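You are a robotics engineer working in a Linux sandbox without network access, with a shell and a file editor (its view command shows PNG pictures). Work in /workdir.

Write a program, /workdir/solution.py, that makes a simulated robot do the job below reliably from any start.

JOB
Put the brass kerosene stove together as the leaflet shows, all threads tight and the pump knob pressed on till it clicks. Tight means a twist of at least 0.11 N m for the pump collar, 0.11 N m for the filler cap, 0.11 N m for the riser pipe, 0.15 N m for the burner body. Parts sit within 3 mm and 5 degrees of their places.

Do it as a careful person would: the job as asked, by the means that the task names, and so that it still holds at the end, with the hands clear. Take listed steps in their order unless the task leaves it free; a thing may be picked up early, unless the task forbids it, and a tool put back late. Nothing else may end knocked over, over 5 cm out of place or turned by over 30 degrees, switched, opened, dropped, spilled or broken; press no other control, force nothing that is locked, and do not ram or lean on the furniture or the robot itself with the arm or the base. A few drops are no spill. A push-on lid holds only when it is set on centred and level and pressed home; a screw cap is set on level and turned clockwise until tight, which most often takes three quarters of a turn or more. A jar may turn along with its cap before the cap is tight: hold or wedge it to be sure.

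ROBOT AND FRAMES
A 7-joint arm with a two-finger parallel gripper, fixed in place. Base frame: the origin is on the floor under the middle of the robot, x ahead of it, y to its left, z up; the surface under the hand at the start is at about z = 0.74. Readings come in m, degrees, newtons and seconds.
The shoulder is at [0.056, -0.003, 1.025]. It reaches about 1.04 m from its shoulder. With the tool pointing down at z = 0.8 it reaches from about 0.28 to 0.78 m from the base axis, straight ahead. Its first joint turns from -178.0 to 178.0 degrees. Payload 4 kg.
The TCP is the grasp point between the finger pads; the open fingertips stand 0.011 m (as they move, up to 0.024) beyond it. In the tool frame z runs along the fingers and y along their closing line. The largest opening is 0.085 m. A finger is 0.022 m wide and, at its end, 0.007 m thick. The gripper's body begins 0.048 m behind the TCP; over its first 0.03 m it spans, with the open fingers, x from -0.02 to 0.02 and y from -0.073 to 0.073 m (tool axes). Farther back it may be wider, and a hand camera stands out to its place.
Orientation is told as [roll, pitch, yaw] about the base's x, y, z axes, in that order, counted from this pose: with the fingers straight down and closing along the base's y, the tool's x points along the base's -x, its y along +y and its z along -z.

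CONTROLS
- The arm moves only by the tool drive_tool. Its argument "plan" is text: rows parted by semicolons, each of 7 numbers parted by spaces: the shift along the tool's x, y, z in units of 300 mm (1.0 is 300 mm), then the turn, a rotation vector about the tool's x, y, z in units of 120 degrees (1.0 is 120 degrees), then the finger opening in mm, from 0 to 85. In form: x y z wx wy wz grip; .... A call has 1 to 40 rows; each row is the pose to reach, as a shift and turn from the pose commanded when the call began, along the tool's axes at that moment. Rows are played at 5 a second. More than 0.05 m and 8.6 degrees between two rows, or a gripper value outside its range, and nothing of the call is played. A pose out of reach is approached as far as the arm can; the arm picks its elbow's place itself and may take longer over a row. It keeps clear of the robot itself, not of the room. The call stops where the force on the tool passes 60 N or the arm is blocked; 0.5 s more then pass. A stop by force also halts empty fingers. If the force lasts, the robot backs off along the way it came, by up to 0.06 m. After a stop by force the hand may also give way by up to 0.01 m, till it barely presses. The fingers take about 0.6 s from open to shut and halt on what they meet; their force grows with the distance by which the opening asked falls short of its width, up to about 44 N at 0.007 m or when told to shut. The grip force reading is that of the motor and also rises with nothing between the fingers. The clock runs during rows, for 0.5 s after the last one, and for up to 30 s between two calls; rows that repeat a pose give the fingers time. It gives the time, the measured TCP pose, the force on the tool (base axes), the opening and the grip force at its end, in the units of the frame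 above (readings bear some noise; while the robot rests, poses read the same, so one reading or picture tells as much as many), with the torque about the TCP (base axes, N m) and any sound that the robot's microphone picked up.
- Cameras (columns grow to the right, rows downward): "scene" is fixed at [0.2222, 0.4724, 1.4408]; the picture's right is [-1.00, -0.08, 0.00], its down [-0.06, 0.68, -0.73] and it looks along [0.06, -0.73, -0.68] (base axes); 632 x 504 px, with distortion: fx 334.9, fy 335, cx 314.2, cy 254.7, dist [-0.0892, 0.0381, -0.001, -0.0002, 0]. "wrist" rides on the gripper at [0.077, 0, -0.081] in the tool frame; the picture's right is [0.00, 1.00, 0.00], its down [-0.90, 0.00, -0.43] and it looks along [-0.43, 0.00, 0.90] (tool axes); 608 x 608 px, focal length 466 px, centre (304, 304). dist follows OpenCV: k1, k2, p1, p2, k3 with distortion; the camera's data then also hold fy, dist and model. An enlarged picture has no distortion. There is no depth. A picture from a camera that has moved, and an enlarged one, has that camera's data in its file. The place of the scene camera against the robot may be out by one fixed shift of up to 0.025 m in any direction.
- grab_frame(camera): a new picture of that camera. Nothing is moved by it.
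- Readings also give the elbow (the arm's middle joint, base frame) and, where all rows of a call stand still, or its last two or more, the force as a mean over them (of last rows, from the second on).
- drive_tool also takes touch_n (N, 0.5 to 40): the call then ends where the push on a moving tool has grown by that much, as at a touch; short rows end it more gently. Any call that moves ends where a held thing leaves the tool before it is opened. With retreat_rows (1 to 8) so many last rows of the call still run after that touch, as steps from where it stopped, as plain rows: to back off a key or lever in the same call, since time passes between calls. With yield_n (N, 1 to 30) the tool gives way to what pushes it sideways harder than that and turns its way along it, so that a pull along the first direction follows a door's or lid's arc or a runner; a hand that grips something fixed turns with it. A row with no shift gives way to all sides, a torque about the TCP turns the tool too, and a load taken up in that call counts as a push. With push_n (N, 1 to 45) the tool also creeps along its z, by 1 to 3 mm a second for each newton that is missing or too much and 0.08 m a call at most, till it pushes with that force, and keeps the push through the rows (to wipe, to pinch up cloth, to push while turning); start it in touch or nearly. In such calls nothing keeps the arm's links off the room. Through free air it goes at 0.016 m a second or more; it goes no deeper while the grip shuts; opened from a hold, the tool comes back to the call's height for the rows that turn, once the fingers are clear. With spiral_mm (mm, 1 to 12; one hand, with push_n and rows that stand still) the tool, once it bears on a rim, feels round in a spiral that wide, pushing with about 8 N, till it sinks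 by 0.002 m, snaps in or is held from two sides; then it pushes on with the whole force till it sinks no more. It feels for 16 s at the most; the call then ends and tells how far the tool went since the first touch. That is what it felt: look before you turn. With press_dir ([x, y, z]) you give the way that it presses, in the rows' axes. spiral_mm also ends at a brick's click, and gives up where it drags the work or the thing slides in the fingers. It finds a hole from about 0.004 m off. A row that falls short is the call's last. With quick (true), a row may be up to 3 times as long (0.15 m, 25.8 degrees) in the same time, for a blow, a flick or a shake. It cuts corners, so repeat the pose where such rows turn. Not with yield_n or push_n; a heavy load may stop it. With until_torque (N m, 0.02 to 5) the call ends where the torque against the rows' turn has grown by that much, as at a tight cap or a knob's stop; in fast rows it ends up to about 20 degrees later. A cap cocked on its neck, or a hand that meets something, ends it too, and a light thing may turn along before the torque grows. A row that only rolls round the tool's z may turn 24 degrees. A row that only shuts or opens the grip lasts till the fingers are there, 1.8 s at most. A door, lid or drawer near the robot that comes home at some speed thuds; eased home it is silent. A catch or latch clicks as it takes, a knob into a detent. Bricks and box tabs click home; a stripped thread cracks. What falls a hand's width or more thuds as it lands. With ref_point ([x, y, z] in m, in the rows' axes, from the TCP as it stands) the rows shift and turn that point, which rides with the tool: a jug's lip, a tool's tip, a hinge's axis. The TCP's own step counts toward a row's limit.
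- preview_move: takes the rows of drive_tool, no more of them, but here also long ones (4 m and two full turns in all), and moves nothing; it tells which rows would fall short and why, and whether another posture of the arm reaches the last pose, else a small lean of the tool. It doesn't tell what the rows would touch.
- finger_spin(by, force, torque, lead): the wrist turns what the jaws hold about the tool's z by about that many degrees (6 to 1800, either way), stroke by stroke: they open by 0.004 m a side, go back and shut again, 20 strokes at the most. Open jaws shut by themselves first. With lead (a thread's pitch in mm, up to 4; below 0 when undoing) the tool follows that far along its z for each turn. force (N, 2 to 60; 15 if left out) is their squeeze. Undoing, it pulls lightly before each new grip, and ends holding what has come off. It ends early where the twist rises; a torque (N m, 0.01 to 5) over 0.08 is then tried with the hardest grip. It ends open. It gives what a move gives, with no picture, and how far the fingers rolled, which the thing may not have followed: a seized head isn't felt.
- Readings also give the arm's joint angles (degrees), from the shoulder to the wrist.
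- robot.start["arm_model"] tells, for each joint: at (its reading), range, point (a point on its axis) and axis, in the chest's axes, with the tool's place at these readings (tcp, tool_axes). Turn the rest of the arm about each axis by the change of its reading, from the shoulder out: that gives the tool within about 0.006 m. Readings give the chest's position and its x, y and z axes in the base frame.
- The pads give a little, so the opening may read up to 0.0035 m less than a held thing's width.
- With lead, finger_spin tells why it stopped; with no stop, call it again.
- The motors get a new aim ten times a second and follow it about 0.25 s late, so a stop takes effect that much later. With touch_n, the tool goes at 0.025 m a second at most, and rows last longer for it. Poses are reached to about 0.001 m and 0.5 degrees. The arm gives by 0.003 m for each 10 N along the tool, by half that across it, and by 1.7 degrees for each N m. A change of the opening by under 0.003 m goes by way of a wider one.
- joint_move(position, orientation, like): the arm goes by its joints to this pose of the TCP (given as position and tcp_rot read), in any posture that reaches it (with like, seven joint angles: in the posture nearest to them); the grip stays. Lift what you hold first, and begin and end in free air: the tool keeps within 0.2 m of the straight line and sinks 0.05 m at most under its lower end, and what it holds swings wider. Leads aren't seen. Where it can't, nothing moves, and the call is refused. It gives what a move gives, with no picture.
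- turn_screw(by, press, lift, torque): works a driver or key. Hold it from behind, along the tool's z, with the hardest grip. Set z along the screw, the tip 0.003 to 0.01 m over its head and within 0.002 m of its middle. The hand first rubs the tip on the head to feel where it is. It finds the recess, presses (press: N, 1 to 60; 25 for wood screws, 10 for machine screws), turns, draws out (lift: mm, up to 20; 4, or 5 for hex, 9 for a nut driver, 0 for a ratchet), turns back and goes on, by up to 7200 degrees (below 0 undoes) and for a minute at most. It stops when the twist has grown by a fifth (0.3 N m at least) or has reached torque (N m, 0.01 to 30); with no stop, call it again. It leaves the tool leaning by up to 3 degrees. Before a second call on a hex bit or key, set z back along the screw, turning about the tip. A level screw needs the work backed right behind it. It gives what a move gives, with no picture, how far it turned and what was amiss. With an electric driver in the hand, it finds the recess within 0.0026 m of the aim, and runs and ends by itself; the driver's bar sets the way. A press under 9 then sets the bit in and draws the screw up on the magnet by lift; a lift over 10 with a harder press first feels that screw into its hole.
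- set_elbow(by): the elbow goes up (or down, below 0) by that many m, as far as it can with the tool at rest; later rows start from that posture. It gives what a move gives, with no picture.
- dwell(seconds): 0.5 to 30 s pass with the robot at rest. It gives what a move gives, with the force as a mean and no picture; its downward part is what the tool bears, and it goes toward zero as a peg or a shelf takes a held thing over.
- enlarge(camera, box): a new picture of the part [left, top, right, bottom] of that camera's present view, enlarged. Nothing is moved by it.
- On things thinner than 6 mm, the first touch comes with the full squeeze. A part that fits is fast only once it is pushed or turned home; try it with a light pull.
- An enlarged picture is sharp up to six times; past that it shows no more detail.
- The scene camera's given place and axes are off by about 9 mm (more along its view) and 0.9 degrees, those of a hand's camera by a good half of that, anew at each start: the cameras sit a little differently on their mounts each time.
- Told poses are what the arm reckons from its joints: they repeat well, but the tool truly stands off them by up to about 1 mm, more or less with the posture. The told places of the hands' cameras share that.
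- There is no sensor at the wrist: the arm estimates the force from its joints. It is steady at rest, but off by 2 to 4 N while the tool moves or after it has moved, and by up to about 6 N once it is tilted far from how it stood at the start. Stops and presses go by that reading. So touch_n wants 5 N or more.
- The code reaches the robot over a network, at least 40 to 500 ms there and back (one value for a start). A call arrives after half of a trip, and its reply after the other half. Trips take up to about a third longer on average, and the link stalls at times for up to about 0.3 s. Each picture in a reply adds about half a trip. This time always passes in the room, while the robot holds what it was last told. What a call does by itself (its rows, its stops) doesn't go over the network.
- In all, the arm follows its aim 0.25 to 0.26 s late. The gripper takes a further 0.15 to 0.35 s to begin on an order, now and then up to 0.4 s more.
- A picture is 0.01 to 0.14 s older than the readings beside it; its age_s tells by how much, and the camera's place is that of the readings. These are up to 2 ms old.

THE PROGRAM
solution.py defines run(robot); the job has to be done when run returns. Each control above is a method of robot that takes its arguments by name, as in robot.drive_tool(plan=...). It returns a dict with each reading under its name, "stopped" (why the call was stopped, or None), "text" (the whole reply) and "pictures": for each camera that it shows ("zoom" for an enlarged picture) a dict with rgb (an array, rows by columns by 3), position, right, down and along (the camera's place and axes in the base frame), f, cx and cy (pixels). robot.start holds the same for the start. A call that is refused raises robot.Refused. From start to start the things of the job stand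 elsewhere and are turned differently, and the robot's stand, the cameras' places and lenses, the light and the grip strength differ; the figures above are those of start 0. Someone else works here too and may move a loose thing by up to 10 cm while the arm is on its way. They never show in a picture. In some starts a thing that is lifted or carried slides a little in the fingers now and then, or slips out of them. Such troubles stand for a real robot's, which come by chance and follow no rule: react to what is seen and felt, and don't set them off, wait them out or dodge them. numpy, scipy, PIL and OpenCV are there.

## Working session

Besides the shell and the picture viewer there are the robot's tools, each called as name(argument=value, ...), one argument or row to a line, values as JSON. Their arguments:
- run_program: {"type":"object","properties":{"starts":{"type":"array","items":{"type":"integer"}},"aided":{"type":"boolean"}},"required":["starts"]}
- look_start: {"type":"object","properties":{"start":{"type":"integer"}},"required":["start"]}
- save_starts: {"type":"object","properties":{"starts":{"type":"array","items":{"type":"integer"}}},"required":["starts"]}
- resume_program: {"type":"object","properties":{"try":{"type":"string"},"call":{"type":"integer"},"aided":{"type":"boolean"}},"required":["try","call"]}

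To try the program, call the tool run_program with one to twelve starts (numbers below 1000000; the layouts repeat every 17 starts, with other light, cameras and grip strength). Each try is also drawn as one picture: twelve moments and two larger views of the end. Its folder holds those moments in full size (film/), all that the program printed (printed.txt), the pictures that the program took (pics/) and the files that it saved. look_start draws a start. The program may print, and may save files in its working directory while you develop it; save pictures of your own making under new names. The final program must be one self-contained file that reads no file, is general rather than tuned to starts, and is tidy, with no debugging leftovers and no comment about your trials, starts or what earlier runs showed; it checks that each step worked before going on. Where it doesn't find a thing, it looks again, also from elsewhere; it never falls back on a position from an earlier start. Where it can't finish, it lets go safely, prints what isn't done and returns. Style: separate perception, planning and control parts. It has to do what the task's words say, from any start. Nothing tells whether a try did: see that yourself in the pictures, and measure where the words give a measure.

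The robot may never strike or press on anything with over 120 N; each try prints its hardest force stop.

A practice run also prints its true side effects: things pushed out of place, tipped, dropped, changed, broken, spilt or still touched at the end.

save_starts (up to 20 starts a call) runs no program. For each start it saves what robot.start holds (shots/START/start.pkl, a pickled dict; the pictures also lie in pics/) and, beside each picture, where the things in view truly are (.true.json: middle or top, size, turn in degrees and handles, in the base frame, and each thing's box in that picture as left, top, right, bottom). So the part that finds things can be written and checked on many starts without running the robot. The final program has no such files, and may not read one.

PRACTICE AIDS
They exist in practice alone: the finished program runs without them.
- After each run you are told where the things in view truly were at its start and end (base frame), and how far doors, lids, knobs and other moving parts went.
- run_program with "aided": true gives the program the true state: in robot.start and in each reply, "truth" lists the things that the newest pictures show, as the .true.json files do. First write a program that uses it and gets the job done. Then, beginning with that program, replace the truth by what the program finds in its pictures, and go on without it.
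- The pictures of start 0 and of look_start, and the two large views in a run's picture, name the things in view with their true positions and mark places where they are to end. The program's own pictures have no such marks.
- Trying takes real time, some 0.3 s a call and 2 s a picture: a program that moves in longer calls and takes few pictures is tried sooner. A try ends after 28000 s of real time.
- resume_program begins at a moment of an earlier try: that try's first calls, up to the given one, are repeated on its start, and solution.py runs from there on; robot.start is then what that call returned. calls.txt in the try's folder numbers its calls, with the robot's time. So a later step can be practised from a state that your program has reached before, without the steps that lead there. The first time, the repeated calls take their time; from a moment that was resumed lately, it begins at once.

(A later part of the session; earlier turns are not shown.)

View /workdir/view/a.png

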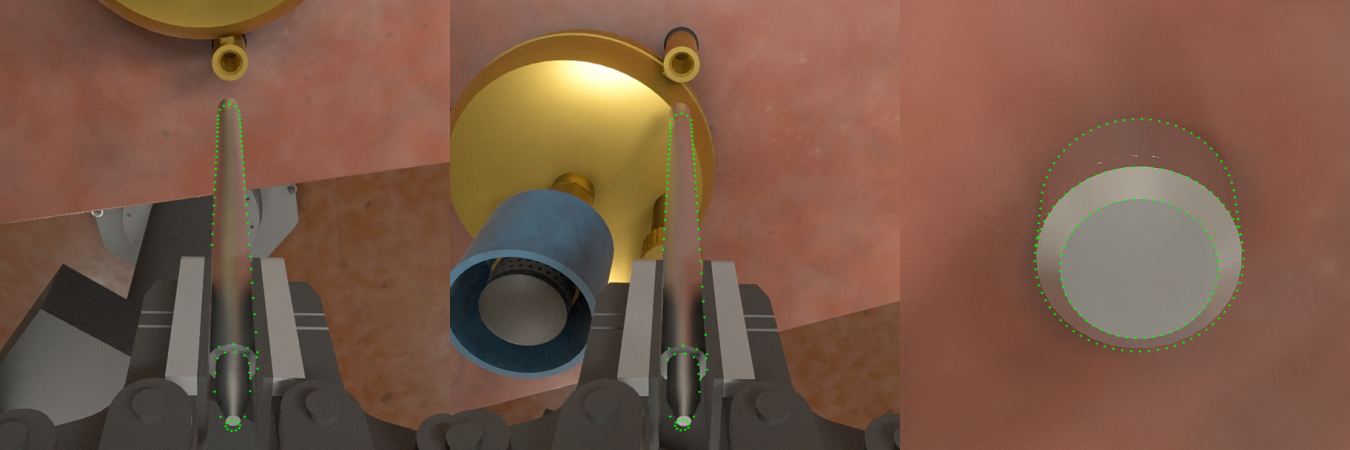

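```bash
cd /workdir && wc -l src/*.py && cat src/00_head.py src/10_shapes.py src/20_models.py
```

```text
  111 src/00_head.py
  106 src/10_shapes.py
  149 src/20_models.py
  217 src/30_percept.py
   90 src/35_search.py
   52 src/36_locate.py
   99 src/37_scene.py
  174 src/40_plan.py
  115 src/50_control.py
  267 src/60_job.py
 1380 total
"""Puts the brass kerosene stove together in the leaflet's order, guided by the wrist camera.

Lengths are in mm, angles in degrees, and poses are 4 x 4 matrices in the robot's base frame.
The parts of the file: geometry, models, perception, planning, control, and the job itself.
"""
import contextlib
import functools
import itertools
import math
import re
from dataclasses import dataclass, field

import cv2
import numpy as np
from scipy.optimize import least_squares
from scipy.spatial.transform import Rotation

# ---------------------------------------------------------------------------- geometry

X, Y, Z = np.eye(3)


def frame(origin=(0, 0, 0), turn=(0, 0, 0)):
    """The pose at `origin`, turned by the rotation vector `turn`."""
    pose = np.eye(4)
    pose[:3, :3] = cv2.Rodrigues(np.radians(np.asarray(turn, float)))[0]
    pose[:3, 3] = origin
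    return pose


def apply(pose, points):
    return np.asarray(points, float) @ pose[:3, :3].T + pose[:3, 3]


def inverse(pose):
    return np.linalg.inv(pose)


def origin(pose):
    return pose[:3, 3].copy()


def turn_of(pose):
    return Rotation.from_matrix(pose[:3, :3]).as_rotvec(degrees=True)


def shifted(pose, by):
    return frame(by) @ pose


def at_height(pose, z):
    return shifted(pose, (z - pose[2, 3]) * Z)


def turned(pose, pivot, turn):
    """The pose turned about a point by a rotation vector, both in the base frame."""
    return frame(pivot, turn) @ shifted(pose, -pivot)


def turns(pose, angles, pivot=(0, 0, 0)):
    """The pose turned by each angle about the vertical through a point of its own frame."""
    return [turned(pose, apply(pose, pivot), angle * Z) for angle in angles]


def tilt_of(pose):
    return angle_between(pose[:3, 2], Z)


def blend(start, end, share):
    """The pose that lies by that share of the way from one pose to another."""
    way = inverse(start) @ end
    return start @ frame(share * origin(way), share * turn_of(way))


def upright(pose, pivot=(0, 0, 0)):
    """The pose with its tilt taken out, about a point of its own frame."""
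    return turned(pose, apply(pose, pivot), tilt_of(pose) * unit(np.cross(pose[:3, 2], Z)))


def length(vectors):
    return np.linalg.norm(vectors, axis=-1)


def unit(vectors):
    return vectors / np.maximum(length(vectors), 1e-12)[..., None]


def polar(radius, angle, z=0.0):
    return np.array([radius * math.cos(math.radians(angle)), radius * math.sin(math.radians(angle)), z])


def bearing(vector):
    return math.degrees(math.atan2(vector[1], vector[0]))


def angle_between(a, b):
    return math.degrees(math.acos(np.clip(unit(a) @ unit(b), -1, 1)))


def wrap(angle):
    return (angle + 180) % 360 - 180


def hand_pose(tcp, heading, lean=0.0):
    """A tool pose: fingers down, the camera toward `heading`, the fingertips swung that way by `lean`."""
    return frame(tcp, heading * Z) @ frame(turn=-lean * Y) @ frame(turn=180 * X)


def heading_of(tool):
    return bearing(np.cross(Z, tool[:3, 1]))


def spread(start, end, step):
    """Evenly spaced points on a line, each in the middle of its stretch."""
    start, end = np.asarray(start, float), np.asarray(end, float)
    count = max(1, round(float(np.linalg.norm(end - start)) / step))
    return start + np.multiply.outer((np.arange(count) + 0.5) / count, end - start)


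def circle(radius, z, step):
    """Points on a level circle round the z axis, with their tangents."""
    angles = spread(0, 2 * math.pi, min(step / max(radius, 0.1), 0.6))
    outward = np.stack([np.cos(angles), np.sin(angles), 0 * angles], 1)
    return radius * outward + z * Z, np.cross(Z, outward)


def stacked(pairs):
    return [np.concatenate(column) for column in zip(*pairs)]


class Lathe:
    """A turned shape, given by its outline of (radius, height) corners. A rough one has no edges to go by."""

    def __init__(self, colour, *outline, pose=np.eye(4), rough=False):
        self.colour, self.outline, self.pose, self.rough = colour, np.array(outline, float), pose, rough
        runs = unit(np.diff(self.outline, axis=0))
        sharp = np.r_[True, (runs[1:] * runs[:-1]).sum(1) < 0.88, True] & (self.outline[:, 0] > 0)
        self.creases = np.unique(self.outline[sharp], axis=0)

    def edges(self, eye, step):
        """The creases and the silhouette as seen from `eye`: points and tangents."""
        found = [circle(r, z, step) for r, z in self.creases]
        for (r0, z0), (r1, z1) in itertools.pairwise(self.outline):
            if abs(z1 - z0) < step:
                continue
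            cosine = (r0 + (eye[2] - z0) * (r1 - r0) / (z1 - z0)) / max(length(eye[:2]), 1e-6)
            if abs(cosine) < 1:
                for side in (-1, 1):
                    angle = bearing(eye) + side * math.degrees(math.acos(cosine))
                    start, end = polar(r0, angle, z0), polar(r1, angle, z1)
                    points = spread(start, end, 2 * step)
                    found.append((points, np.tile(unit(end - start), (len(points), 1))))
        return stacked(found)

    def hides(self, points, eye):
        """Whether the shape stands between each point and the eye."""
        start, run = self.outline[:-1], np.diff(self.outline, axis=0)
        nz, nr = (unit(run) * (-1, 1)).T
        p, d = points.T[:, :, None], (eye - points).T[:, :, None]
        rest = nr * start[:, 0] + nz * (start[:, 1] - p[2])
        a = nr ** 2 * (d[0] ** 2 + d[1] ** 2) - (nz * d[2]) ** 2 + 1e-9
        b = nr ** 2 * (p[0] * d[0] + p[1] * d[1]) + rest * nz * d[2]
        square = b * b - a * (nr ** 2 * (p[0] ** 2 + p[1] ** 2) - rest ** 2)
        pierced = (nr == 0) | (square * length(eye - points)[:, None] ** 2 > 0.05 * a * a)
        hidden = np.zeros(len(points), bool)
        for side in (-1, 1):
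            t = (side * np.sqrt(np.maximum(square, 0)) - b) / a
            hit = p + t * d
            out, up = np.hypot(hit[0], hit[1]) - start[:, 0], hit[2] - start[:, 1]
            along = up * nr - out * nz
            on_face = (np.abs(out * nr + up * nz) < 0.05) & (along >= 0) & (along <= length(run))
            between = (t * length(eye - points)[:, None] > 0.3) & (t < 1)
            hidden |= (pierced & on_face & between).any(1)
        return hidden

    def skin(self, step):
        rings = [self.outline] + [spread(a, b, step) for a, b in itertools.pairwise(self.outline)
                                  if length(b - a) > step]
        return np.concatenate([circle(r, z, step)[0] for r, z in np.concatenate(rings)])


class Block:
    """A box between two opposite corners."""

    def __init__(self, colour, corner, opposite, pose=np.eye(4)):
        self.colour, self.pose, self.rough = colour, pose, False
        self.low, self.high = np.sort(np.array([corner, opposite], float), axis=0)

    def edges(self, eye, step):
        corners = np.array(list(itertools.product(*zip(self.low, self.high))))
        lines = [(spread(a, b, step), unit(b - a)) for a, b in itertools.combinations(corners, 2)
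                 if np.count_nonzero(a - b) == 1]
        return stacked((points, np.tile(along, (len(points), 1))) for points, along in lines)

    def hides(self, points, eye):
        ray = eye - points + 1e-9
        first, second = (self.low + 0.1 - points) / ray, (self.high - 0.1 - points) / ray
        return np.minimum(first, second).max(1).clip(0) < np.maximum(first, second).min(1).clip(None, 1)

    def skin(self, step):
        axes = [np.linspace(a, b, math.ceil((b - a) / step) + 1) for a, b in zip(self.low, self.high)]
        points = np.stack(np.meshgrid(*axes), -1).reshape(-1, 3)
        return points[((points == self.low) | (points == self.high)).any(1)]

    def distance(self, points):
        """How far the points are from the box; below zero inside it."""
        out = np.maximum(self.low - points, points - self.high)
        return length(out.clip(0)) + out.max(-1).clip(None, 0)


def hidden_by(shapes, pose, points, eye):
    hidden = np.zeros(len(points), bool)
    for shape in shapes:
        back = inverse(pose @ shape.pose)
        hidden |= shape.hides(apply(back, points), apply(back, eye))
    return hidden


# ---------------------------------------------------------------------------- models

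TABLE = 740.0
LEG_SITES = [polar(94, angle) for angle in (0, 120, -120)]
PUMP_SITE, FILLER_SITE = polar(58, 60), polar(58, -60)
PITCH, THREAD_DEPTH = 1.5, 4.5


@dataclass(eq=False)
class Thing:
    """A rigid thing. Standing upright, its own frame has z up and its origin under its middle."""
    name: str
    shapes: list
    period: float = 0        # the turn about z after which it looks the same; 0 for a round thing
    probes: tuple = None     # points on it and beside it, where its outline from above won't do
    pose: np.ndarray = None  # None while it isn't known where it is

    def __post_init__(self):
        self.radius, self.height = length(self.skin()[:, :2]).max(), self.skin()[:, 2].max()
        self.extent = math.hypot(self.radius, self.height / 2)

    @functools.cache
    def skin(self, step=3.0):
        return np.concatenate([apply(shape.pose, shape.skin(step)) for shape in self.shapes])

    def middle(self, pose=None):
        return apply(self.pose if pose is None else pose, self.height / 2 * Z)

    def points(self, step=20.0):
        return apply(self.pose, self.skin(step))

    def rests(self):
        """The poses in which it can rest on the table, upright first."""
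        skin, rests = self.skin(), [frame(TABLE * Z)]
        if not self.period:
            centre = skin[:, 2].mean() * Z
            tipped = [frame(turn=tilt * Y) @ frame(-centre) for tilt in range(55, 182)]
            heights = [-apply(pose, skin)[:, 2].min() for pose in tipped]
            rests += [shifted(tipped[i], (TABLE + heights[i]) * Z) for i in range(1, len(tipped) - 1)
                      if heights[i - 1] > heights[i] <= heights[i + 1]]
        return rests


@dataclass(eq=False, kw_only=True)
class Part(Thing):
    seat: np.ndarray         # where its foot belongs, in the tank's frame
    entry: float             # how far above its seat it first meets its counterpart
    grip: np.ndarray         # the middle of where the pads hold it, in its own frame
    width: float             # its width there
    depth: float             # how far below the grip the fingertips may reach
    on_rod: bool = False     # whether that is the pump rod, which may lean
    twist: float = 0         # the torque that its thread gets, N m
    peg: tuple = None        # where its foot stands in the peg block
    clicks: bool = False

    @property
    def slim(self):
        return self.height > 8 * self.radius


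def make_tank():
    def tube(site, outer, bore, foot, top):
        return Lathe("brass", (outer, foot), (outer, top), (bore + 1.5, top), (bore, top - 1.5), (bore, foot),
                     (0, foot), pose=frame(site))

    body = Lathe("brass", (0, 4), (80, 4), (80, 30), (82.3, 34), (80, 35), (80, 52), (74, 64), (0, 73))
    return Thing("tank", [body, tube(0 * Z, 12.5, 6.8, 72, 82), tube(PUMP_SITE, 11.5, 8.4, 67, 125),
                          tube(FILLER_SITE, 11.5, 7, 67, 86), *(tube(site, 9.5, 5.3, 8, 60) for site in LEG_SITES)],
                 period=360)


def make_peg_block():
    return Thing("peg block", [Block("wood", (-115, -25, 0), (115, 25, 48))], period=180)


def make_leaflet():
    slope = frame((0, -76, 0), 60 * X)

    def border(out):
        corners = [(-210 - out, 120, 0), (-210 - out, -out, 0), (210 + out, -out, 0), (210 + out, 120, 0)]
        return apply(slope, np.concatenate([spread(a, b, 20) for a, b in itertools.pairwise(corners)]))

    return Thing("leaflet", [Block("paper", (-210, 0, -0.3), (210, 305, 0), slope)], 360, (border(-14), border(14)))


def make_parts():
    """The stove's parts in the leaflet's order."""
    cap = (11.8, 10.5), (11.8, 1.5), (13.3, 0), (15.2, 0), (15, 16)
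    filler = [Lathe("brass", (0, 10.5), *cap, (8, 18.7)), Lathe("red", (8, 19.5), (0, 19.5))]
    riser = [Lathe("brass", (7, 32), (7, 44.5), (12, 44.5), (12, 47.5), (5, 47.5), (5, 62), (4, 63), (0, 63)),
             Lathe("brass", (6, 10), (12, 10), (12, 32), (7, 32), rough=True),
             Lathe("brass", (0, 0), (6, 0), (6, 10))]
    rod = [Lathe("steel", (3, 14), (3, 87), (2.2, 88), (0, 88)),
           Lathe("brass", (3, 35), (7.8, 35), (7.8, 38), (3, 38)),
           Lathe("red", (0, 0), (6.5, 0), (7.8, 1.5), (7.8, 14), (3, 14))]
    collar = Lathe("brass", (3.5, 12.5), (5.4, 10.5), *cap, (5.4, 16), (3.5, 14), (3.5, 12.5))
    cup = Lathe("brass", (5.4, 1), (6.4, 0), (24, 0), (27, 15), (23.5, 15), (20.5, 3), (6.2, 3), (5.4, 2), (5.4, 1))
    burner = Lathe("brass", (0, 13), (5.3, 13), (5.3, 1.2), (6.5, 0), (9, 0), (9, 15), (17, 22), (18.6, 22),
                   (18.6, 34), (7.5, 34), (7.5, 41), (6.2, 43), (0, 43))
    thimble = Lathe("steel", (0, 12), (8, 12), (8, 1.5), (9.5, 0), (12, 0), (12, 14), (9, 16), (0, 16))
    flame_cap = Lathe("dark", (0, 18), (12.7, 18), (12.7, 1.5), (14.2, 0), (17, 0), (17, 20), (11, 22.5), (0, 23.5))
    shield = Lathe("blue", (27.5, 0), (30.5, 0), (30.5, 50), (27.5, 50), (27.5, 8), (23.3, 8), (23.3, 5),
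                   (27.5, 5), (27.5, 0))
    knob = Lathe("dark", (0, 10), (3.2, 10), (3.2, 1.5), (4.7, 0), (8.5, 0), (8.5, 11), (13, 15.5), (13, 23),
                 (9, 27), (0, 27))
    leg = Lathe("steel", (0, 0), (4, 0), (5, 1.5), (5, 164), (3.2, 164), (3.2, 173), (1.2, 178), (0, 178))
    ring = [Lathe("dark", (74, 0), (86, 0), (86, 4), (74, 4), (74, 0)),
            *(Lathe("dark", (4, 2), (6, 0), (11, 0), (11, 12), (4, 12), (4, 2), pose=frame(s)) for s in LEG_SITES),
            *(Block("dark", (-86, -2.5, 4), (-46, 2.5, 20), frame(turn=angle * Z)) for angle in (0, 120, -120))]
    return [
        Part("filler cap", filler, seat=FILLER_SITE + 76 * Z, entry=10, grip=9 * Z, width=30, depth=6, twist=0.22),
        Part("riser pipe", riser, seat=72 * Z, entry=10, grip=38 * Z, width=24.5, depth=18, twist=0.22,
             peg=(-90, 0, 38)),
        Part("pump rod", rod, seat=PUMP_SITE + 69 * Z, entry=56, grip=78 * Z, width=6, depth=10, peg=(-45, 0, 6)),
        Part("pump collar", [collar], seat=PUMP_SITE + 115 * Z, entry=42, grip=9 * Z, width=30, depth=6,
             on_rod=True, twist=0.22),
        Part("spirit cup", [cup], seat=119.5 * Z, entry=15.5, grip=13 * Z, width=54, depth=10),
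        Part("burner body", [burner], seat=122.5 * Z, entry=12.5, grip=28 * Z, width=37.5, depth=9, twist=0.28),
        Part("burner thimble", [thimble], seat=156.5 * Z, entry=9, grip=9 * Z, width=24, depth=6.5),
        Part("flame cap", [flame_cap], seat=156.5 * Z, entry=16, grip=13 * Z, width=34, depth=9),
        Part("wind shield", [shield], seat=129.5 * Z, entry=51, grip=40 * Z, width=61, depth=12),
        Part("pump knob", [knob], seat=PUMP_SITE + 147 * Z, entry=10, grip=19 * Z, width=26, depth=9,
             on_rod=True, clicks=True),
        *(Part("stove leg", [leg], seat=site + 22 * Z, entry=38, grip=154 * Z, width=10, depth=11, peg=(45 * i, 0, 6))
          for i, site in enumerate(LEG_SITES)),
        Part("pan ring", ring, 120, seat=186 * Z, entry=14, grip=np.array([-58, 0, 13]), width=5, depth=8),
    ]


def fingertip(opening):
    """How far the fingertips stand beyond the TCP."""
    return np.interp(opening, (5, 30, 55, 70, 85), (24.1, 23.3, 19.7, 16.0, 10.7))


def finger_blocks(opening):
    half, tip = opening / 2, fingertip(opening)
    return [Block("dark", (-11, side * half, tip - top), (11, side * (half + thick), tip - bottom))
            for side in (-1, 1) for thick, bottom, top in ((8, 0, 16), (15, 16, 50))]


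def hand_blocks(opening):
    """The fingers, their linkage, the gripper's body and the cameras, in the tool's frame."""
    wide = max(opening / 2 + 31, 62)
    boxes = (((-20, -wide, -100), (20, wide, fingertip(opening) - 45)), ((-40, -40, -320), (40, 40, -100)),
             ((-53, -17, -125), (-30, 17, -80)), ((62, -20, -120), (97, 20, -80)),
             ((38, -20, -145), (70, 20, -105)), ((0, -45, -170), (75, 45, -145)))
    return finger_blocks(opening) + [Block("dark", *box) for box in boxes]
```

```bash
cd /workdir && cat src/30_percept.py src/35_search.py src/36_locate.py
```

```text
# ---------------------------------------------------------------------------- perception

def ramp(values, zero, one):
    return np.clip((values - zero) / (one - zero), 0, 1)


def sample(image, pixels, outside=0.0):
    """Reads the image at an array of (column, row) places, between pixels too."""
    grid = pixels.astype(np.float32).reshape(len(pixels), -1, 2)
    values = cv2.remap(image, grid, None, cv2.INTER_LINEAR, borderValue=(outside,) * 4)
    return values.reshape(pixels.shape[:-1] + image.shape[2:])


class View:
    """A picture of the wrist camera. `mount` is the camera's true pose against its told one, shared by all views."""

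    def __init__(self, picture, mount, tool, opening):
        self.rgb = np.asarray(picture["rgb"])
        self.log = np.log(self.rgb.astype(np.float32) + 8)
        self.focal = picture["f"]
        self.centre = np.array([picture["cx"], picture["cy"]]) - 0.5
        self.told = frame(1000 * np.array(picture["position"]))
        axes = np.transpose([picture["right"], picture["down"], picture["along"]])
        self.told[:3, :3] = Rotation.from_matrix(axes).as_matrix()
        self.mount, self.tool, self.opening = mount, tool, opening
        self.cache = {}

    @property
    def pose(self):
        return self.told @ self.mount

    def project(self, points):
        local = apply(inverse(self.pose), points)
        return self.focal * local[..., :2] / local[..., 2:].clip(1) + self.centre

    def pixel_size(self, point):
        return max(apply(inverse(self.pose), point)[2], 50) / self.focal

    def shows(self, points):
        """Whether the points are in the picture and not behind the fingers."""
        pixels = self.project(points)
        inside = ((pixels > 3) & (pixels < np.array(self.rgb.shape[1::-1]) - 4)).all(1)
        inside[inside] = ~hidden_by(finger_blocks(self.opening), self.tool, points[inside], origin(self.pose))
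        return inside

    def smooth(self, blur):
        if ("smooth", blur) not in self.cache:
            self.cache["smooth", blur] = cv2.GaussianBlur(self.log, (0, 0), blur)
        return self.cache["smooth", blur]

    def edge_field(self, blur):
        """Per pixel: cosine and sine of twice the edge normal's angle, scaled by how clear the edge is."""
        if ("edges", blur) not in self.cache:
            gx, gy = (cv2.Sobel(self.smooth(blur), -1, dx, 1 - dx) for dx in (1, 0))
            xx, yy, xy = (gx * gx).sum(2), (gy * gy).sum(2), (gx * gy).sum(2)
            floor = 6 * np.median(xx + yy) + (0.25 / blur) ** 2
            self.cache["edges", blur] = np.dstack([xx - yy, 2 * xy]) / (xx + yy + floor)[..., None]
        return self.cache["edges", blur]

    def likeness(self, colour):
        """How much each pixel looks like that material, from 0 to 1; not a number on the fingers."""
        if colour not in self.cache:
            red, green, blue = np.moveaxis(self.smooth(1), 2, 0)
            self.cache[colour] = COLOURS[colour](red - green, green - blue, np.exp(green)).astype(np.float32)
            for pad in finger_blocks(self.opening):
                outline = cv2.convexHull(self.project(apply(self.tool, pad.skin(50))).astype(np.int32))
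                cv2.fillConvexPoly(self.cache[colour], outline, math.nan)
        return self.cache[colour]


def greyness(warm, yellow):
    return ramp(np.hypot(warm - 0.04, 0.7 * (yellow - 0.08)), 0.26, 0.12)


COLOURS = {
    "red": lambda warm, yellow, light: ramp(warm - 1.3 * yellow.clip(None, 0.3), 0.0, 0.1),
    "brass": lambda warm, yellow, light: np.maximum(ramp(yellow - 1.6 * warm.clip(0.12), 0.0, 0.15),
                                                    ramp(light, 230, 250)),
    "wood": lambda warm, yellow, light: ramp(np.hypot(warm - 0.28, 0.7 * (yellow - 0.42)), 0.17, 0.09),
    "dark": lambda warm, yellow, light: greyness(warm, yellow),
    "steel": lambda warm, yellow, light: greyness(warm, yellow) * ramp(light, 55, 100),
    "paper": lambda warm, yellow, light: ramp(warm - yellow, 0.03, -0.03) * ramp(light, 70, 120),
    "blue": lambda warm, yellow, light: ramp(warm + yellow, -0.1, -0.4),
}


def in_sight(points, thing, pose, view, others):
    """Which of the points on the thing are hidden neither by itself nor by the others."""
    seen = view.shows(points)
    eye = origin(view.pose)
    seen[seen] = ~hidden_by(thing.shapes, pose, points[seen], eye)
    for other in others:
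        if other is not thing:
            to_middle = other.middle() - eye
            near = seen & (length(np.cross(unit(points - eye), to_middle)) < other.extent)
            if near.any():
                seen[near] = ~hidden_by(other.shapes, other.pose, points[near], eye)
    return seen


def visible_edges(thing, pose, view, others=(), spacing=5.0):
    """The thing's edge points and tangents, in its own frame, that the view would show at that pose."""
    step = spacing * view.pixel_size(thing.middle(pose))
    found = []
    for shape in thing.shapes:
        if not shape.rough:
            points, tangents = shape.edges(origin(inverse(pose @ shape.pose) @ view.pose), step)
            found.append((apply(shape.pose, points), tangents @ shape.pose[:3, :3].T))
    points, tangents = stacked(found)
    seen = in_sight(apply(pose, points), thing, pose, view, others)
    return points[seen], tangents[seen]


def edge_pixels(view, pose, points, tangents):
    """Where edge points fall in the picture, and the edges' normals there."""
    pixels = view.project(apply(pose, points))
    along = unit(view.project(apply(pose, points + 0.1 * tangents)) - pixels)
    return pixels, along[:, ::-1] * (1, -1)


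def edge_match(thing, pose, view, others=(), shifts=np.zeros((1, 3)), grain=0.3):
    """For each shift of the pose: the summed agreement of the model's edges with the picture; and their number."""
    blur = max(1, round(0.7 * grain / view.pixel_size(thing.middle(pose))))
    points, tangents = visible_edges(thing, pose, view, others, 2 + 2 * blur)
    if len(points) == 0:
        return np.zeros(len(shifts)), 0
    nx, ny = edge_pixels(view, pose, points, tangents)[1].T
    found = sample(view.edge_field(blur), view.project(apply(pose, points) + shifts[:, None]))
    return found[..., 0] @ (nx * nx - ny * ny) + found[..., 1] @ (2 * nx * ny), len(points)


def support(thing, pose, views, others=(), shifts=np.zeros((1, 3)), grain=0.3):
    """How well the pictures bear out the model at each shift of the pose, from 0 to 1."""
    sums, counts = zip(*(edge_match(thing, pose, view, others, shifts, grain) for view in views))
    return sum(sums) / (sum(counts) + 10)


def merit(thing, pose, views, others=()):
    """The edges' support, cut down where one of the thing's colours is missing."""
    found = {}
    for view in views:
        for shape in thing.shapes:
            points = apply(pose @ shape.pose, shape.skin(max(2.5, thing.radius / 10)))
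            points = points[in_sight(points, thing, pose, view, others)]
            if len(points):
                found.setdefault(shape.colour, []).extend(sample(view.likeness(shape.colour), view.project(points)))
    shares = [np.nansum(values) / (np.isfinite(values).sum() + 1) for values in found.values() if len(values) > 8]
    return support(thing, pose, views, others)[0] * ramp(min(shares, default=0), 0.05, 0.3)


def best_shift(thing, poses, views, reach, grain, others=(), plane=(X, Y)):
    """The best of the poses when each may shift in the plane by up to `reach`, which may differ for its two axes."""
    limits = np.broadcast_to(np.round(np.divide(reach, grain)), 2)
    steps = np.array(list(itertools.product(*(np.arange(-limit, limit + 1) for limit in limits))))
    shifts = grain * steps[length(steps / (limits + 0.5)) <= 1] @ plane
    scores = np.array([support(thing, pose, views, others, shifts, grain) for pose in poses])
    which, shift = np.unravel_index(scores.argmax(), scores.shape)
    return shifted(poses[which], shifts[shift])


def edge_offsets(view, pixels, normals, reach):
    """Along each normal: the way to the likeliest edge within `reach` pixels, and how clear that edge is."""
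    steps = np.arange(-math.ceil(2 * reach) - 3, math.ceil(2 * reach) + 4) / 2
    line = sample(view.smooth(1), pixels[:, None] + normals[:, None] * steps[:, None], np.nan)
    slope = np.nan_to_num(length(line[:, 4:] - line[:, :-4]))
    before, here, after, steps = slope[:, :-2], slope[:, 1:-1], slope[:, 2:], steps[3:-3]
    merit = ((here > before) & (here >= after)) * np.sqrt(here) * np.exp(-(steps / reach) ** 2)
    best = np.arange(len(pixels)), merit.argmax(1)
    bend = np.minimum(before[best] - 2 * here[best] + after[best], -1e-9)
    offsets = steps[best[1]] + (0.25 * (before[best] - after[best]) / bend).clip(-0.5, 0.5)
    field_there = sample(view.edge_field(1), pixels + normals * offsets[:, None])
    nx, ny = normals.T
    clear = field_there[:, 0] * (nx * nx - ny * ny) + field_there[:, 1] * 2 * nx * ny
    return offsets, ramp(clear, 0.15, 0.7) * (merit[best] > 0)


def twist_columns(points, pulls, about):
    """How a shift and a turn in the frame `about` move each point along its pull."""
    axes = about[:3, :3]
    return np.hstack([pulls @ axes, np.radians(np.cross(points - origin(about), pulls) @ axes)])


def refine(thing, pose, views, play, others=(), reach=1.5, pivot=None, mount_play=(0,) * 6):
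    """Fits the model's edges to those in the pictures and returns the better pose.

    `play` tells how far the pose may be off: three shifts and three turns in the frame `pivot`
    (the thing's own by default). With `mount_play` the camera's mount is corrected as well.
    """
    play = np.array([*play, *mount_play], float)
    pivot = np.eye(4) if pivot is None else inverse(pose) @ pivot
    total = np.zeros(12)
    for turn, part in enumerate((1, 1, 0.7, 0.5, 0.4, 0.3, 0.2, 0.2, 0.2)):
        if turn in (0, 4):
            edges = [visible_edges(thing, pose, view, others) for view in views]
        normal, right = np.eye(12), -total
        for view, (points, tangents) in zip(views, edges):
            if len(points) == 0:
                continue
            world = apply(pose, points)
            span = max(1.5, part * reach / view.pixel_size(world.mean(0)))
            pixels, normals = edge_pixels(view, pose, points, tangents)
            offsets, weights = edge_offsets(view, pixels, normals, span)
            weights = weights / (1 + (3 * offsets / span) ** 2) / (2 * span) ** 2
            local = apply(inverse(view.pose), world)
            pulls = np.column_stack([normals, -(normals * local[:, :2]).sum(1) / local[:, 2]])
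            pulls = pulls * view.focal / local[:, 2:] @ view.pose[:3, :3].T
            rows = np.hstack([twist_columns(world, pulls, pose @ pivot),
                              -twist_columns(world, pulls, view.pose)]) * play
            normal, right = normal + rows.T * weights @ rows, right + rows.T * weights @ offsets
        step = np.linalg.solve(normal, right)
        total += step
        step *= play
        pose = pose @ pivot @ frame(step[:3], step[3:6]) @ inverse(pivot)
        views[0].mount[:] = views[0].mount @ frame(step[6:9], step[9:])
    return pose


class ColourMap:
    """What several pictures say together about the materials in the room above a part of the table."""
    CELL, STOREY = 4.0, 10.0

    def __init__(self, views, centre, reach):
        steps = np.arange(-reach, reach + 1, self.CELL)
        self.places = np.dstack([*np.meshgrid(centre[0] + steps, centre[1] + steps), np.zeros((len(steps),) * 2)])
        self.views, self.layers = views, {}

    def layer(self, colour, storey):
        if (colour, storey) not in self.layers:
            points = self.places + (TABLE + storey * self.STOREY) * Z
            seen = np.array([sample(view.likeness(colour), view.project(points), np.nan) for view in self.views])
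            self.layers[colour, storey] = np.nansum(seen, 0) / (np.isfinite(seen).sum(0) + 0.1).astype(np.float32)
        return self.layers[colour, storey]

    def share(self, colour, probes):
        """For each place: the share of the probe points that have that colour, were the thing there."""
        total = 0
        for x, y, z in probes:
            layer = self.layer(colour, round((z - TABLE) / self.STOREY))
            move = np.float32([[1, 0, -x / self.CELL], [0, 1, -y / self.CELL]])
            total = total + cv2.warpAffine(layer, move, layer.shape, flags=cv2.INTER_NEAREST)
        return total / len(probes)

    def spots(self, thing, rest, angles, count, taken=()):
        """The likeliest poses: where the thing's colour lies in its shape, with the red table round it."""
        on, beside = probes_of(thing, rest)
        headings = [frame(turn=angle * Z) for angle in angles]
        scores = np.array([self.share(thing.shapes[0].colour, apply(heading, on))
                           * self.share("red", apply(heading, beside)) for heading in headings])
        best = scores.max(0)
        for other in taken:
            cells = (apply(other.pose, other.skin())[:, :2] - self.places[0, 0, :2]) / self.CELL
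            cv2.fillConvexPoly(best, cv2.convexHull(cells.round().astype(np.int32)), 0)
        for _ in range(count):
            cell = np.unravel_index(best.argmax(), best.shape)
            if best[cell] < 0.08:
                return
            yield shifted(headings[scores[:, cell[0], cell[1]].argmax()] @ rest, self.places[cell])
            cv2.circle(best, cell[::-1], 6, 0, -1)

    def matches(self, thing, rest, others):
        """Fits the thing's model at its likeliest spots: the merit and the pose for each."""
        turnable, coarse = has_heading(thing, rest), max(1.0, thing.radius / 100)
        angles = range(0, thing.period or 360, 5) if turnable else [0]
        for pose in self.spots(thing, rest, angles, 4 if turnable else 10, others):
            views = [view for view in self.views if view.shows(apply(pose, thing.skin(20))).mean() > 0.3]
            if views:
                poses = turns(pose, likely_turns(thing) if turnable else [0], thing.height / 2 * Z)
                pose = best_shift(thing, poses, views, 8 * coarse, 1.4 * coarse, others)
                pose = refine(thing, pose, views, (3, 3, 0, 0, 0, 2 * turnable), others, 2 * coarse,
                              frame(thing.middle(pose)))
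                yield merit(thing, pose, views, others), pose


def has_heading(thing, pose):
    """Whether a turn about the vertical changes the thing's looks."""
    return bool(thing.period) or 20 < tilt_of(pose) < 170


def likely_turns(thing):
    """By how much the heading that its patch of colour suggests may be off."""
    if thing.extent < 40 or thing.name == "tank":
        return np.arange(0, 360, 300 / max(thing.extent, 30))
    return [half + turn for half in ([0] if thing.period else [0, 180]) for turn in range(-5, 6)]


def probes_of(thing, pose, count=32):
    """Points on the thing's top, and points just beside it, as seen from above."""
    if thing.probes:
        return [apply(pose, points) for points in thing.probes]
    skin = apply(pose, thing.skin())
    corner = skin[:, :2].min(0) - 20
    columns, rows = ((skin[:, :2] - corner) / 2).round().astype(int).T
    top = np.zeros((rows.max() + 11, columns.max() + 11), np.float32)
    np.maximum.at(top, (rows, columns), skin[:, 2])

    def grown(cells):
        return cv2.dilate(top, cv2.getStructuringElement(cv2.MORPH_ELLIPSE, (2 * cells + 1,) * 2))

    def chosen(heights):
        cells = np.argwhere(heights > 0)
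        cells = cells[(np.arange(count) * 0.618 % 1 * len(cells)).astype(int)]
        return np.column_stack([cells[:, ::-1] * 2 + corner, heights[tuple(cells.T)]])

    inside = cv2.erode(grown(2), cv2.getStructuringElement(cv2.MORPH_ELLIPSE, (5, 5)))
    return chosen(inside), chosen(grown(6) * (grown(4) == 0))

def sight_tank(tank, guess, view, angles):
    """The tank's pose as one view has it, while the camera's mount is still unknown: support and pose."""
    body = Thing("body", tank.shapes[:1])
    pose = best_shift(body, [shifted(guess, z * Z) for z in range(-20, 21, 5)], [view], 24, 2)
    pose = best_shift(tank, turns(pose, angles), [view], 4, 2)
    for reach in (4, 2):
        pose = refine(tank, pose, [view], (5, 5, 8, 0.5, 0.5, 3), reach=reach)
    return support(tank, pose, [view])[0], pose


def calibrate(tank, sightings):
    """Sets the camera's mount so that all the (view, pose) sightings agree; returns the tank's pose."""
    views, marks = [view for view, _ in sightings], tank.skin(30)
    seen = [view.project(apply(pose, marks)) for view, pose in sightings]
    first = sightings[0][1]

    def settle(x):
        views[0].mount[:] = frame(x[:3], x[3:6] / 10)
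        return frame((first[0, 3] + x[6], first[1, 3] + x[7], TABLE), (bearing(first[:3, 0]) + x[8]) * Z)

    def misses(x):
        world = apply(settle(x), marks)
        return np.concatenate([x, *((view.project(world) - at).ravel() for view, at in zip(views, seen))])

    pose = settle(least_squares(misses, np.zeros(9), loss="soft_l1").x)
    for reach in (2, 1):
        pose = refine(tank, pose, views, (5, 5, 0, 0, 0, 2), reach=reach, mount_play=(4, 4, 4, 0.5, 0.5, 0.5))
    return pose


def fit_in_hand(part, view, slides, tilts):
    """The pose of a held part that may have slid down, and tipped about the closing line, by so much."""
    across, closing = plane = view.tool[:3, :2].T
    grip = apply(part.pose, part.grip)
    poses = [shifted(turned(part.pose, grip, tilt * closing), -slide * Z) for slide in slides for tilt in tilts]
    pose = best_shift(part, poses, [view], (1.2 if part.slim and len(tilts) == 1 else 6, 3), 0.4, plane=plane)
    grip = apply(pose, part.grip)
    if part.extent > 40:
        poses = [turned(pose, grip, (side, tilt) @ plane) for side in (-0.6, 0, 0.6) for tilt in np.arange(-4, 4.1, 0.5)]
        pose = best_shift(part, poses, [view], 0.4, 0.4, plane=plane)
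    sway = part.extent > 40
    play = (0.1 if part.slim else 1, 1, 1, sway, sway or len(tilts) > 1, bool(part.period))
    return refine(part, pose, [view], play, reach=0.6, pivot=shifted(view.tool, grip - origin(view.tool)))


def fit_within_play(part, seat, views, others):
    """The pose of a part on that seat: a slim one may lean in its socket, another may sit a little aside."""
    if not part.slim:
        return best_shift(part, turns(seat, (0, -0.6, 0.6) if part.period else [0]), views, 2, 0.2, others)
    tip = Thing("tip", [Lathe("steel", *part.shapes[0].outline.clip((0, 0.9 * part.height)))])
    aside = origin(best_shift(tip, [seat], views, 5, 0.2, others)) - origin(seat)
    return turned(seat, origin(seat), np.degrees(np.cross(Z, aside) / part.height))
```

```bash
cd /workdir && cat src/37_scene.py src/40_plan.py
```

```text
class Scene:
    """Where the things are, kept up to date from pictures."""
    FOUND, MADE_OUT = 0.45, 0.35

    def __init__(self):
        self.tank, self.block, self.leaflet, self.parts = make_tank(), make_peg_block(), make_leaflet(), make_parts()
        self.rod = next(part for part in self.parts if part.name == "pump rod")
        self.pegged = [part for part in self.parts if part.peg]
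        self.mounted = []
        self.places = []

    def known(self, *without):
        return [thing for thing in (self.tank, self.block, self.leaflet, *self.parts)
                if thing.pose is not None and thing not in without]

    def loose(self):
        """The things that lie on the table by themselves, the largest first."""
        parts = [part for part in self.parts if part not in self.pegged + self.mounted]
        return [self.leaflet, self.block, *sorted(parts, key=lambda part: -part.radius)]

    def riders(self, thing):
        return {self.tank: self.mounted, self.block: self.pegged}.get(thing, [])

    def obstacles(self, *without):
        return np.concatenate([thing.points(8 if thing.period else 4) for thing in self.known(*without)])

    def seat(self, part):
        return self.tank.pose @ frame(part.seat)

    def put(self, thing, pose):
        """Notes a thing's pose; what stands on it goes along."""
        for part in self.riders(thing):
            part.pose = pose @ (frame(part.peg) if thing is self.block else inverse(thing.pose) @ part.pose)
        thing.pose = pose

    def find_tank(self, views):
        """Finds the tank in the survey's pictures, and with it the camera's mount; tells whether it did."""
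        for guess in ColourMap(views, (450, 50), 650).spots(self.tank, frame(TABLE * Z), [0], 3):
            near = [view for view in views if view.shows(apply(guess, self.tank.skin(20))).mean() > 0.5]
            sightings = [sight_tank(self.tank, guess, view, range(0, 360, 3)) for view in near]
            if sightings:
                guess = at_height(max(sightings, key=lambda sighting: sighting[0])[1], TABLE)
                if self.calibrate(guess, near):
                    return True
        return False

    def calibrate(self, guess, views):
        sightings = [(view, *sight_tank(self.tank, guess, view, [0])) for view in views]
        good = [(view, pose) for view, score, pose in sightings if score > 0.55]
        if good:
            self.put(self.tank, calibrate(self.tank, good))
        return len(good)

    def find(self, thing, colours, fallen=False):
        """Looks for the thing all over the colour map; tells whether it was found."""
        others = self.known(thing, *self.riders(thing))
        rests = thing.rests() if fallen else thing.rests()[:1]
        matches = [match for rest in rests for match in colours.matches(thing, rest, others)]
        score, pose = max(matches, key=lambda match: match[0], default=(0, None))
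        if score < self.FOUND:
            return False
        if thing is self.block:
            pose = max(turns(pose, (0, 180)), key=lambda block: sum(
                support(part, block @ frame(part.peg), colours.views, grain=1.5)[0] for part in self.pegged))
        self.put(thing, pose)
        self.places.append(origin(at_height(pose, TABLE)))
        return True

    def track(self, thing, views):
        """Corrects the place of a thing that is at rest; tells whether it is still about there."""
        others, turnable = self.known(thing), has_heading(thing, thing.pose)
        pose = best_shift(thing, turns(thing.pose, (0, -1.5, 1.5) if turnable else [0]), views, 6, 0.7, others)
        pose = refine(thing, pose, views, (2, 2, 0, 0, 0, 2 * turnable), others, 1.0, frame(thing.middle(pose)))
        there = merit(thing, pose, views, others) > self.FOUND
        if there:
            self.put(thing, pose)
        return there

    def track_held(self, part, view):
        """Corrects the pose of the part between the fingers; tells whether it was made out."""
        pose = fit_in_hand(part, view, range(-2, 11), [0])
        if support(part, pose, [view]) < self.FOUND:
            far = fit_in_hand(part, view, range(-4, 27, 2), range(-24, 25, 3))
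            pose = max(pose, far, key=lambda fit: support(part, fit, [view]))
        there = support(part, pose, [view])[0] > self.MADE_OUT
        if there:
            part.pose = pose
        return there

    def track_seated(self, part, views):
        """Tells whether the part is seen on its seat rather than above it, and notes how it stands there."""
        others = self.known(part)
        rises = np.arange(0, 17, 4) * (3 if part.slim else 1)
        poses = [fit_within_play(part, shifted(self.seat(part), rise * Z), views, others) for rise in rises]
        scores = [support(part, pose, views, others)[0] for pose in poses]
        there = scores[0] > max(self.MADE_OUT, max(scores) - 0.06)
        if there:
            part.pose = poses[0]
        return there
# ---------------------------------------------------------------------------- planning

SHOULDER = np.array([60.0, 0.0, 1025.0])
UPPER_ARM, FOREARM, HAND = 421, 314, 310
LENS, GAZE = np.array([77.0, 0.0, -81.0]), np.array([-0.43, 0.0, 0.9])
SURVEY_HEIGHT = 1150


def outward(point):
    return bearing(point - SHOULDER)


def posture(tool):
    """The joint angles that give the tool that pose with the elbow up."""
    def corner(a, b, opposite):
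        return math.degrees(math.acos(np.clip((a * a + b * b - opposite ** 2) / (2 * a * b), -1, 1)))

    wrist = apply(tool, -HAND * Z) - SHOULDER
    lift = angle_between(wrist, Z) - corner(UPPER_ARM, length(wrist), FOREARM)
    elbow = 180 - corner(UPPER_ARM, FOREARM, length(wrist))
    rest = inverse(frame(turn=bearing(wrist) * Z) @ frame(turn=(lift + elbow) * Y)) @ tool @ frame(turn=180 * Z)
    twist, bend, roll = Rotation.from_matrix(rest[:3, :3]).as_euler("ZYZ", degrees=True)
    return np.array([bearing(wrist), lift, 0, elbow, -twist, bend, -roll])


def tool_at(joints):
    pose = frame(SHOULDER)
    for twist, bend, link in zip(joints[0:6:2] * (1, -1, -1), joints[1:6:2], (UPPER_ARM, FOREARM, HAND)):
        pose = pose @ frame(turn=twist * Z) @ frame(turn=bend * Y) @ frame(link * Z)
    return pose @ frame(turn=(180 - joints[6]) * Z)


def within_reach(tool):
    joints = posture(tool)
    return 18 < joints[3] < 140 and abs(joints[4]) < 120 and 12 < joints[5] < 112 and abs(joints[6]) < 150


def clearance(tool, opening, obstacles):
    """The least gap between the hand and the obstacle points."""
    local = apply(inverse(tool), obstacles[length(obstacles - apply(tool, -100 * Z)) < 250])
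    return min(block.distance(local).min(initial=99) for block in hand_blocks(opening))


def survey_poses():
    rounds = ((380, 25, range(-60, 93, 38)), (580, 35, range(85, -56, -28)))
    return [at_height(hand_pose(SHOULDER + polar(radius, angle), angle, lean), SURVEY_HEIGHT)
            for radius, lean, angles in rounds for angle in angles]


def viewpoints(target, distance, rolls, obstacles):
    """For each roll of the hand, if there is one: a free tool pose at which the camera looks at the target."""
    for roll in rolls:
        for lean in (0, 10, -10, 20, -20, 30, 40, 50):
            tool = hand_pose(target, outward(target) + roll, lean) @ frame(-LENS - distance * GAZE)
            if within_reach(shifted(tool, 20 * Z)) and clearance(tool, 85, obstacles) > 30:
                yield tool
                break


def hold(part, heading, lean):
    """The tool's pose in the part's frame when it grips the part with that heading and that lean to its axis."""
    sine, cosine = math.sin(math.radians(lean)), math.cos(math.radians(lean))
    aside = 8 * sine if cosine > 0.3 else 0
    beyond = (part.depth - (11 - abs(aside)) * abs(sine)) / cosine if cosine > 0.3 else 5
    return hand_pose(part.grip, heading, lean) @ frame((aside, 0, min(beyond, part.depth) - fingertip(part.width)))


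def stances(part, pose):
    """The poses that look like that one and have the part's y axis level, for the fingers to close along it."""
    if 20 < tilt_of(pose) < 170:
        lying = frame(origin(pose), bearing(pose[:3, 2]) * Z) @ frame(turn=tilt_of(pose) * Y)
        return [lying, lying @ frame(turn=180 * Z)]
    return turns(upright(pose, part.grip) if tilt_of(pose) < 90 else pose, range(0, 360, part.period or 10))


def lowest(tool, blocks):
    return min(apply(tool, block.skin(400))[:, 2].min() for block in blocks)


def off_the_table(part, pose, grasp):
    """The grasp, drawn back as far as keeps the fingertips off the table with the part at that pose."""
    tool = pose @ grasp
    return inverse(pose) @ shifted(tool, max(0, TABLE + 1.5 - lowest(tool, finger_blocks(part.width))) * Z)


def hand_outline(opening, load=np.zeros((0, 3))):
    return np.concatenate([block.skin(400) for block in hand_blocks(opening)] + [load])


def safe_height(tool, outline, obstacles, berth=50):
    """The least height of the tool at which the outline passes over all that is within `berth` of it."""
    offsets = outline @ tool[:3, :3].T
    away = length(obstacles[:, :2] - tool[:2, 3]).astype(int)
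    tops = np.full(2000, TABLE + 30)
    np.maximum.at(tops, away.clip(0, 1999), obstacles[:, 2])
    return (np.maximum.accumulate(tops)[(length(offsets[:, :2]) + berth).astype(int)] - offsets[:, 2]).max() + 20


def ease(part, pose, grasp, opening, obstacles):
    """How well the hand gets at a part at that pose with that grasp, up to 1; zero or less where it doesn't."""
    tool = pose @ grasp
    lean = 180 - tilt_of(tool)
    if lean > 68 or not within_reach(tool) or lowest(tool, hand_blocks(opening)[4:]) < TABLE + 8:
        return 0
    outline = hand_outline(opening, apply(inverse(grasp), part.skin(20)))
    if not within_reach(at_height(tool, max(safe_height(tool, outline, obstacles), tool[2, 3] + part.entry + 35))):
        return 0
    gap = min(clearance(shifted(tool, rise * Z), opening, obstacles) for rise in (0, 25))
    return min(gap - 1, 7) / 7 * (1 - abs(posture(tool)[6]) / 400) * (1 - lean / 75)


def easiest(part, choices, obstacles):
    """The best of the (pose, grasp, opening) choices, with its ease in front."""
    return max(((ease(part, *choice, obstacles), *choice) for choice in choices), key=lambda rated: rated[0])


@dataclass
class Transfer:
    source: np.ndarray       # the part's pose where it is taken
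    target: np.ndarray       # and where it is set down
    grasp: np.ndarray        # the tool's pose in the part's frame
    opening: float           # of the fingers before they shut


def plan_transfer(part, targets, obstacles):
    """The easiest way to bring the part to one of the target poses, or None."""
    best, plan = 0, None
    for lean in sorted(range(-160, 161, 8), key=lambda angle: abs(angle - 1)):
        if best > max(0.1, 0.8 * (1 - abs(lean) / 90)):
            break
        for heading in (0, 180) if part.period else (0,):
            choices = [(pose, off_the_table(part, pose, hold(part, heading, lean)), part.width + slack)
                       for slack in (22, 12) for pose in stances(part, part.pose)]
            taking, source, grasp, opening = easiest(part, choices, obstacles)
            if taking <= best:
                continue
            choices = [(pose, off_the_table(part, pose, grasp), part.width + 12) for pose in targets]
            setting, target, grasp, _ = easiest(part, choices, obstacles)
            if setting <= best:
                continue
            outline = hand_outline(part.width, apply(inverse(grasp), part.skin(20)))
            way = route(source @ grasp, target @ grasp, posture(source @ grasp)[6], outline, obstacles)
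            if all(posture(tool)[3] > 8 for tool in way):
                best, plan = min(taking, setting), Transfer(source, target, grasp, opening)
    return plan


def free_place(places, obstacles):
    """A roomy spot within easy reach, between places where things have stood on the table."""
    def worth(spot):
        return min(length((obstacles - spot)[:, :2]).min(), 130) - abs(length((spot - SHOULDER)[:2]) - 460) / 4

    return max(((a + b) / 2 for a, b in itertools.combinations_with_replacement(places, 2)), key=worth)


def route(start, goal, wrist_angle, outline, obstacles):
    """Tool poses from start to goal: up, straight across over the things on the way, and down."""
    ends = start, goal
    rolls = [wrap(heading_of(end) - outward(origin(end))) for end in ends]
    rolls[0] = wrist_angle + wrap(rolls[0] - wrist_angle)
    leans = [frame(turn=-heading_of(end) * Z) @ shifted(end, -origin(end)) for end in ends]
    nearest = min(260, *(length((origin(end) - SHOULDER)[:2]) for end in ends))
    count = math.ceil(max(length(origin(goal) - origin(start)) / 20, abs(rolls[1] - rolls[0]) / 20, 1))
    poses = []
    for share in np.linspace(0, 1, count + 1):
        place = origin(blend(start, goal, share))
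        place += polar(max(0, nearest - length((place - SHOULDER)[:2])), outward(place))
        heading = outward(place) + rolls[0] + share * (rolls[1] - rolls[0])
        poses.append(frame(place, heading * Z) @ blend(*leans, share))
    heights = np.array([max(pose[2, 3], safe_height(pose, outline, obstacles)) for pose in poses])
    heights = np.minimum(np.maximum.accumulate(heights), np.maximum.accumulate(heights[::-1])[::-1])
    return [*map(at_height, poses, heights), goal]
```

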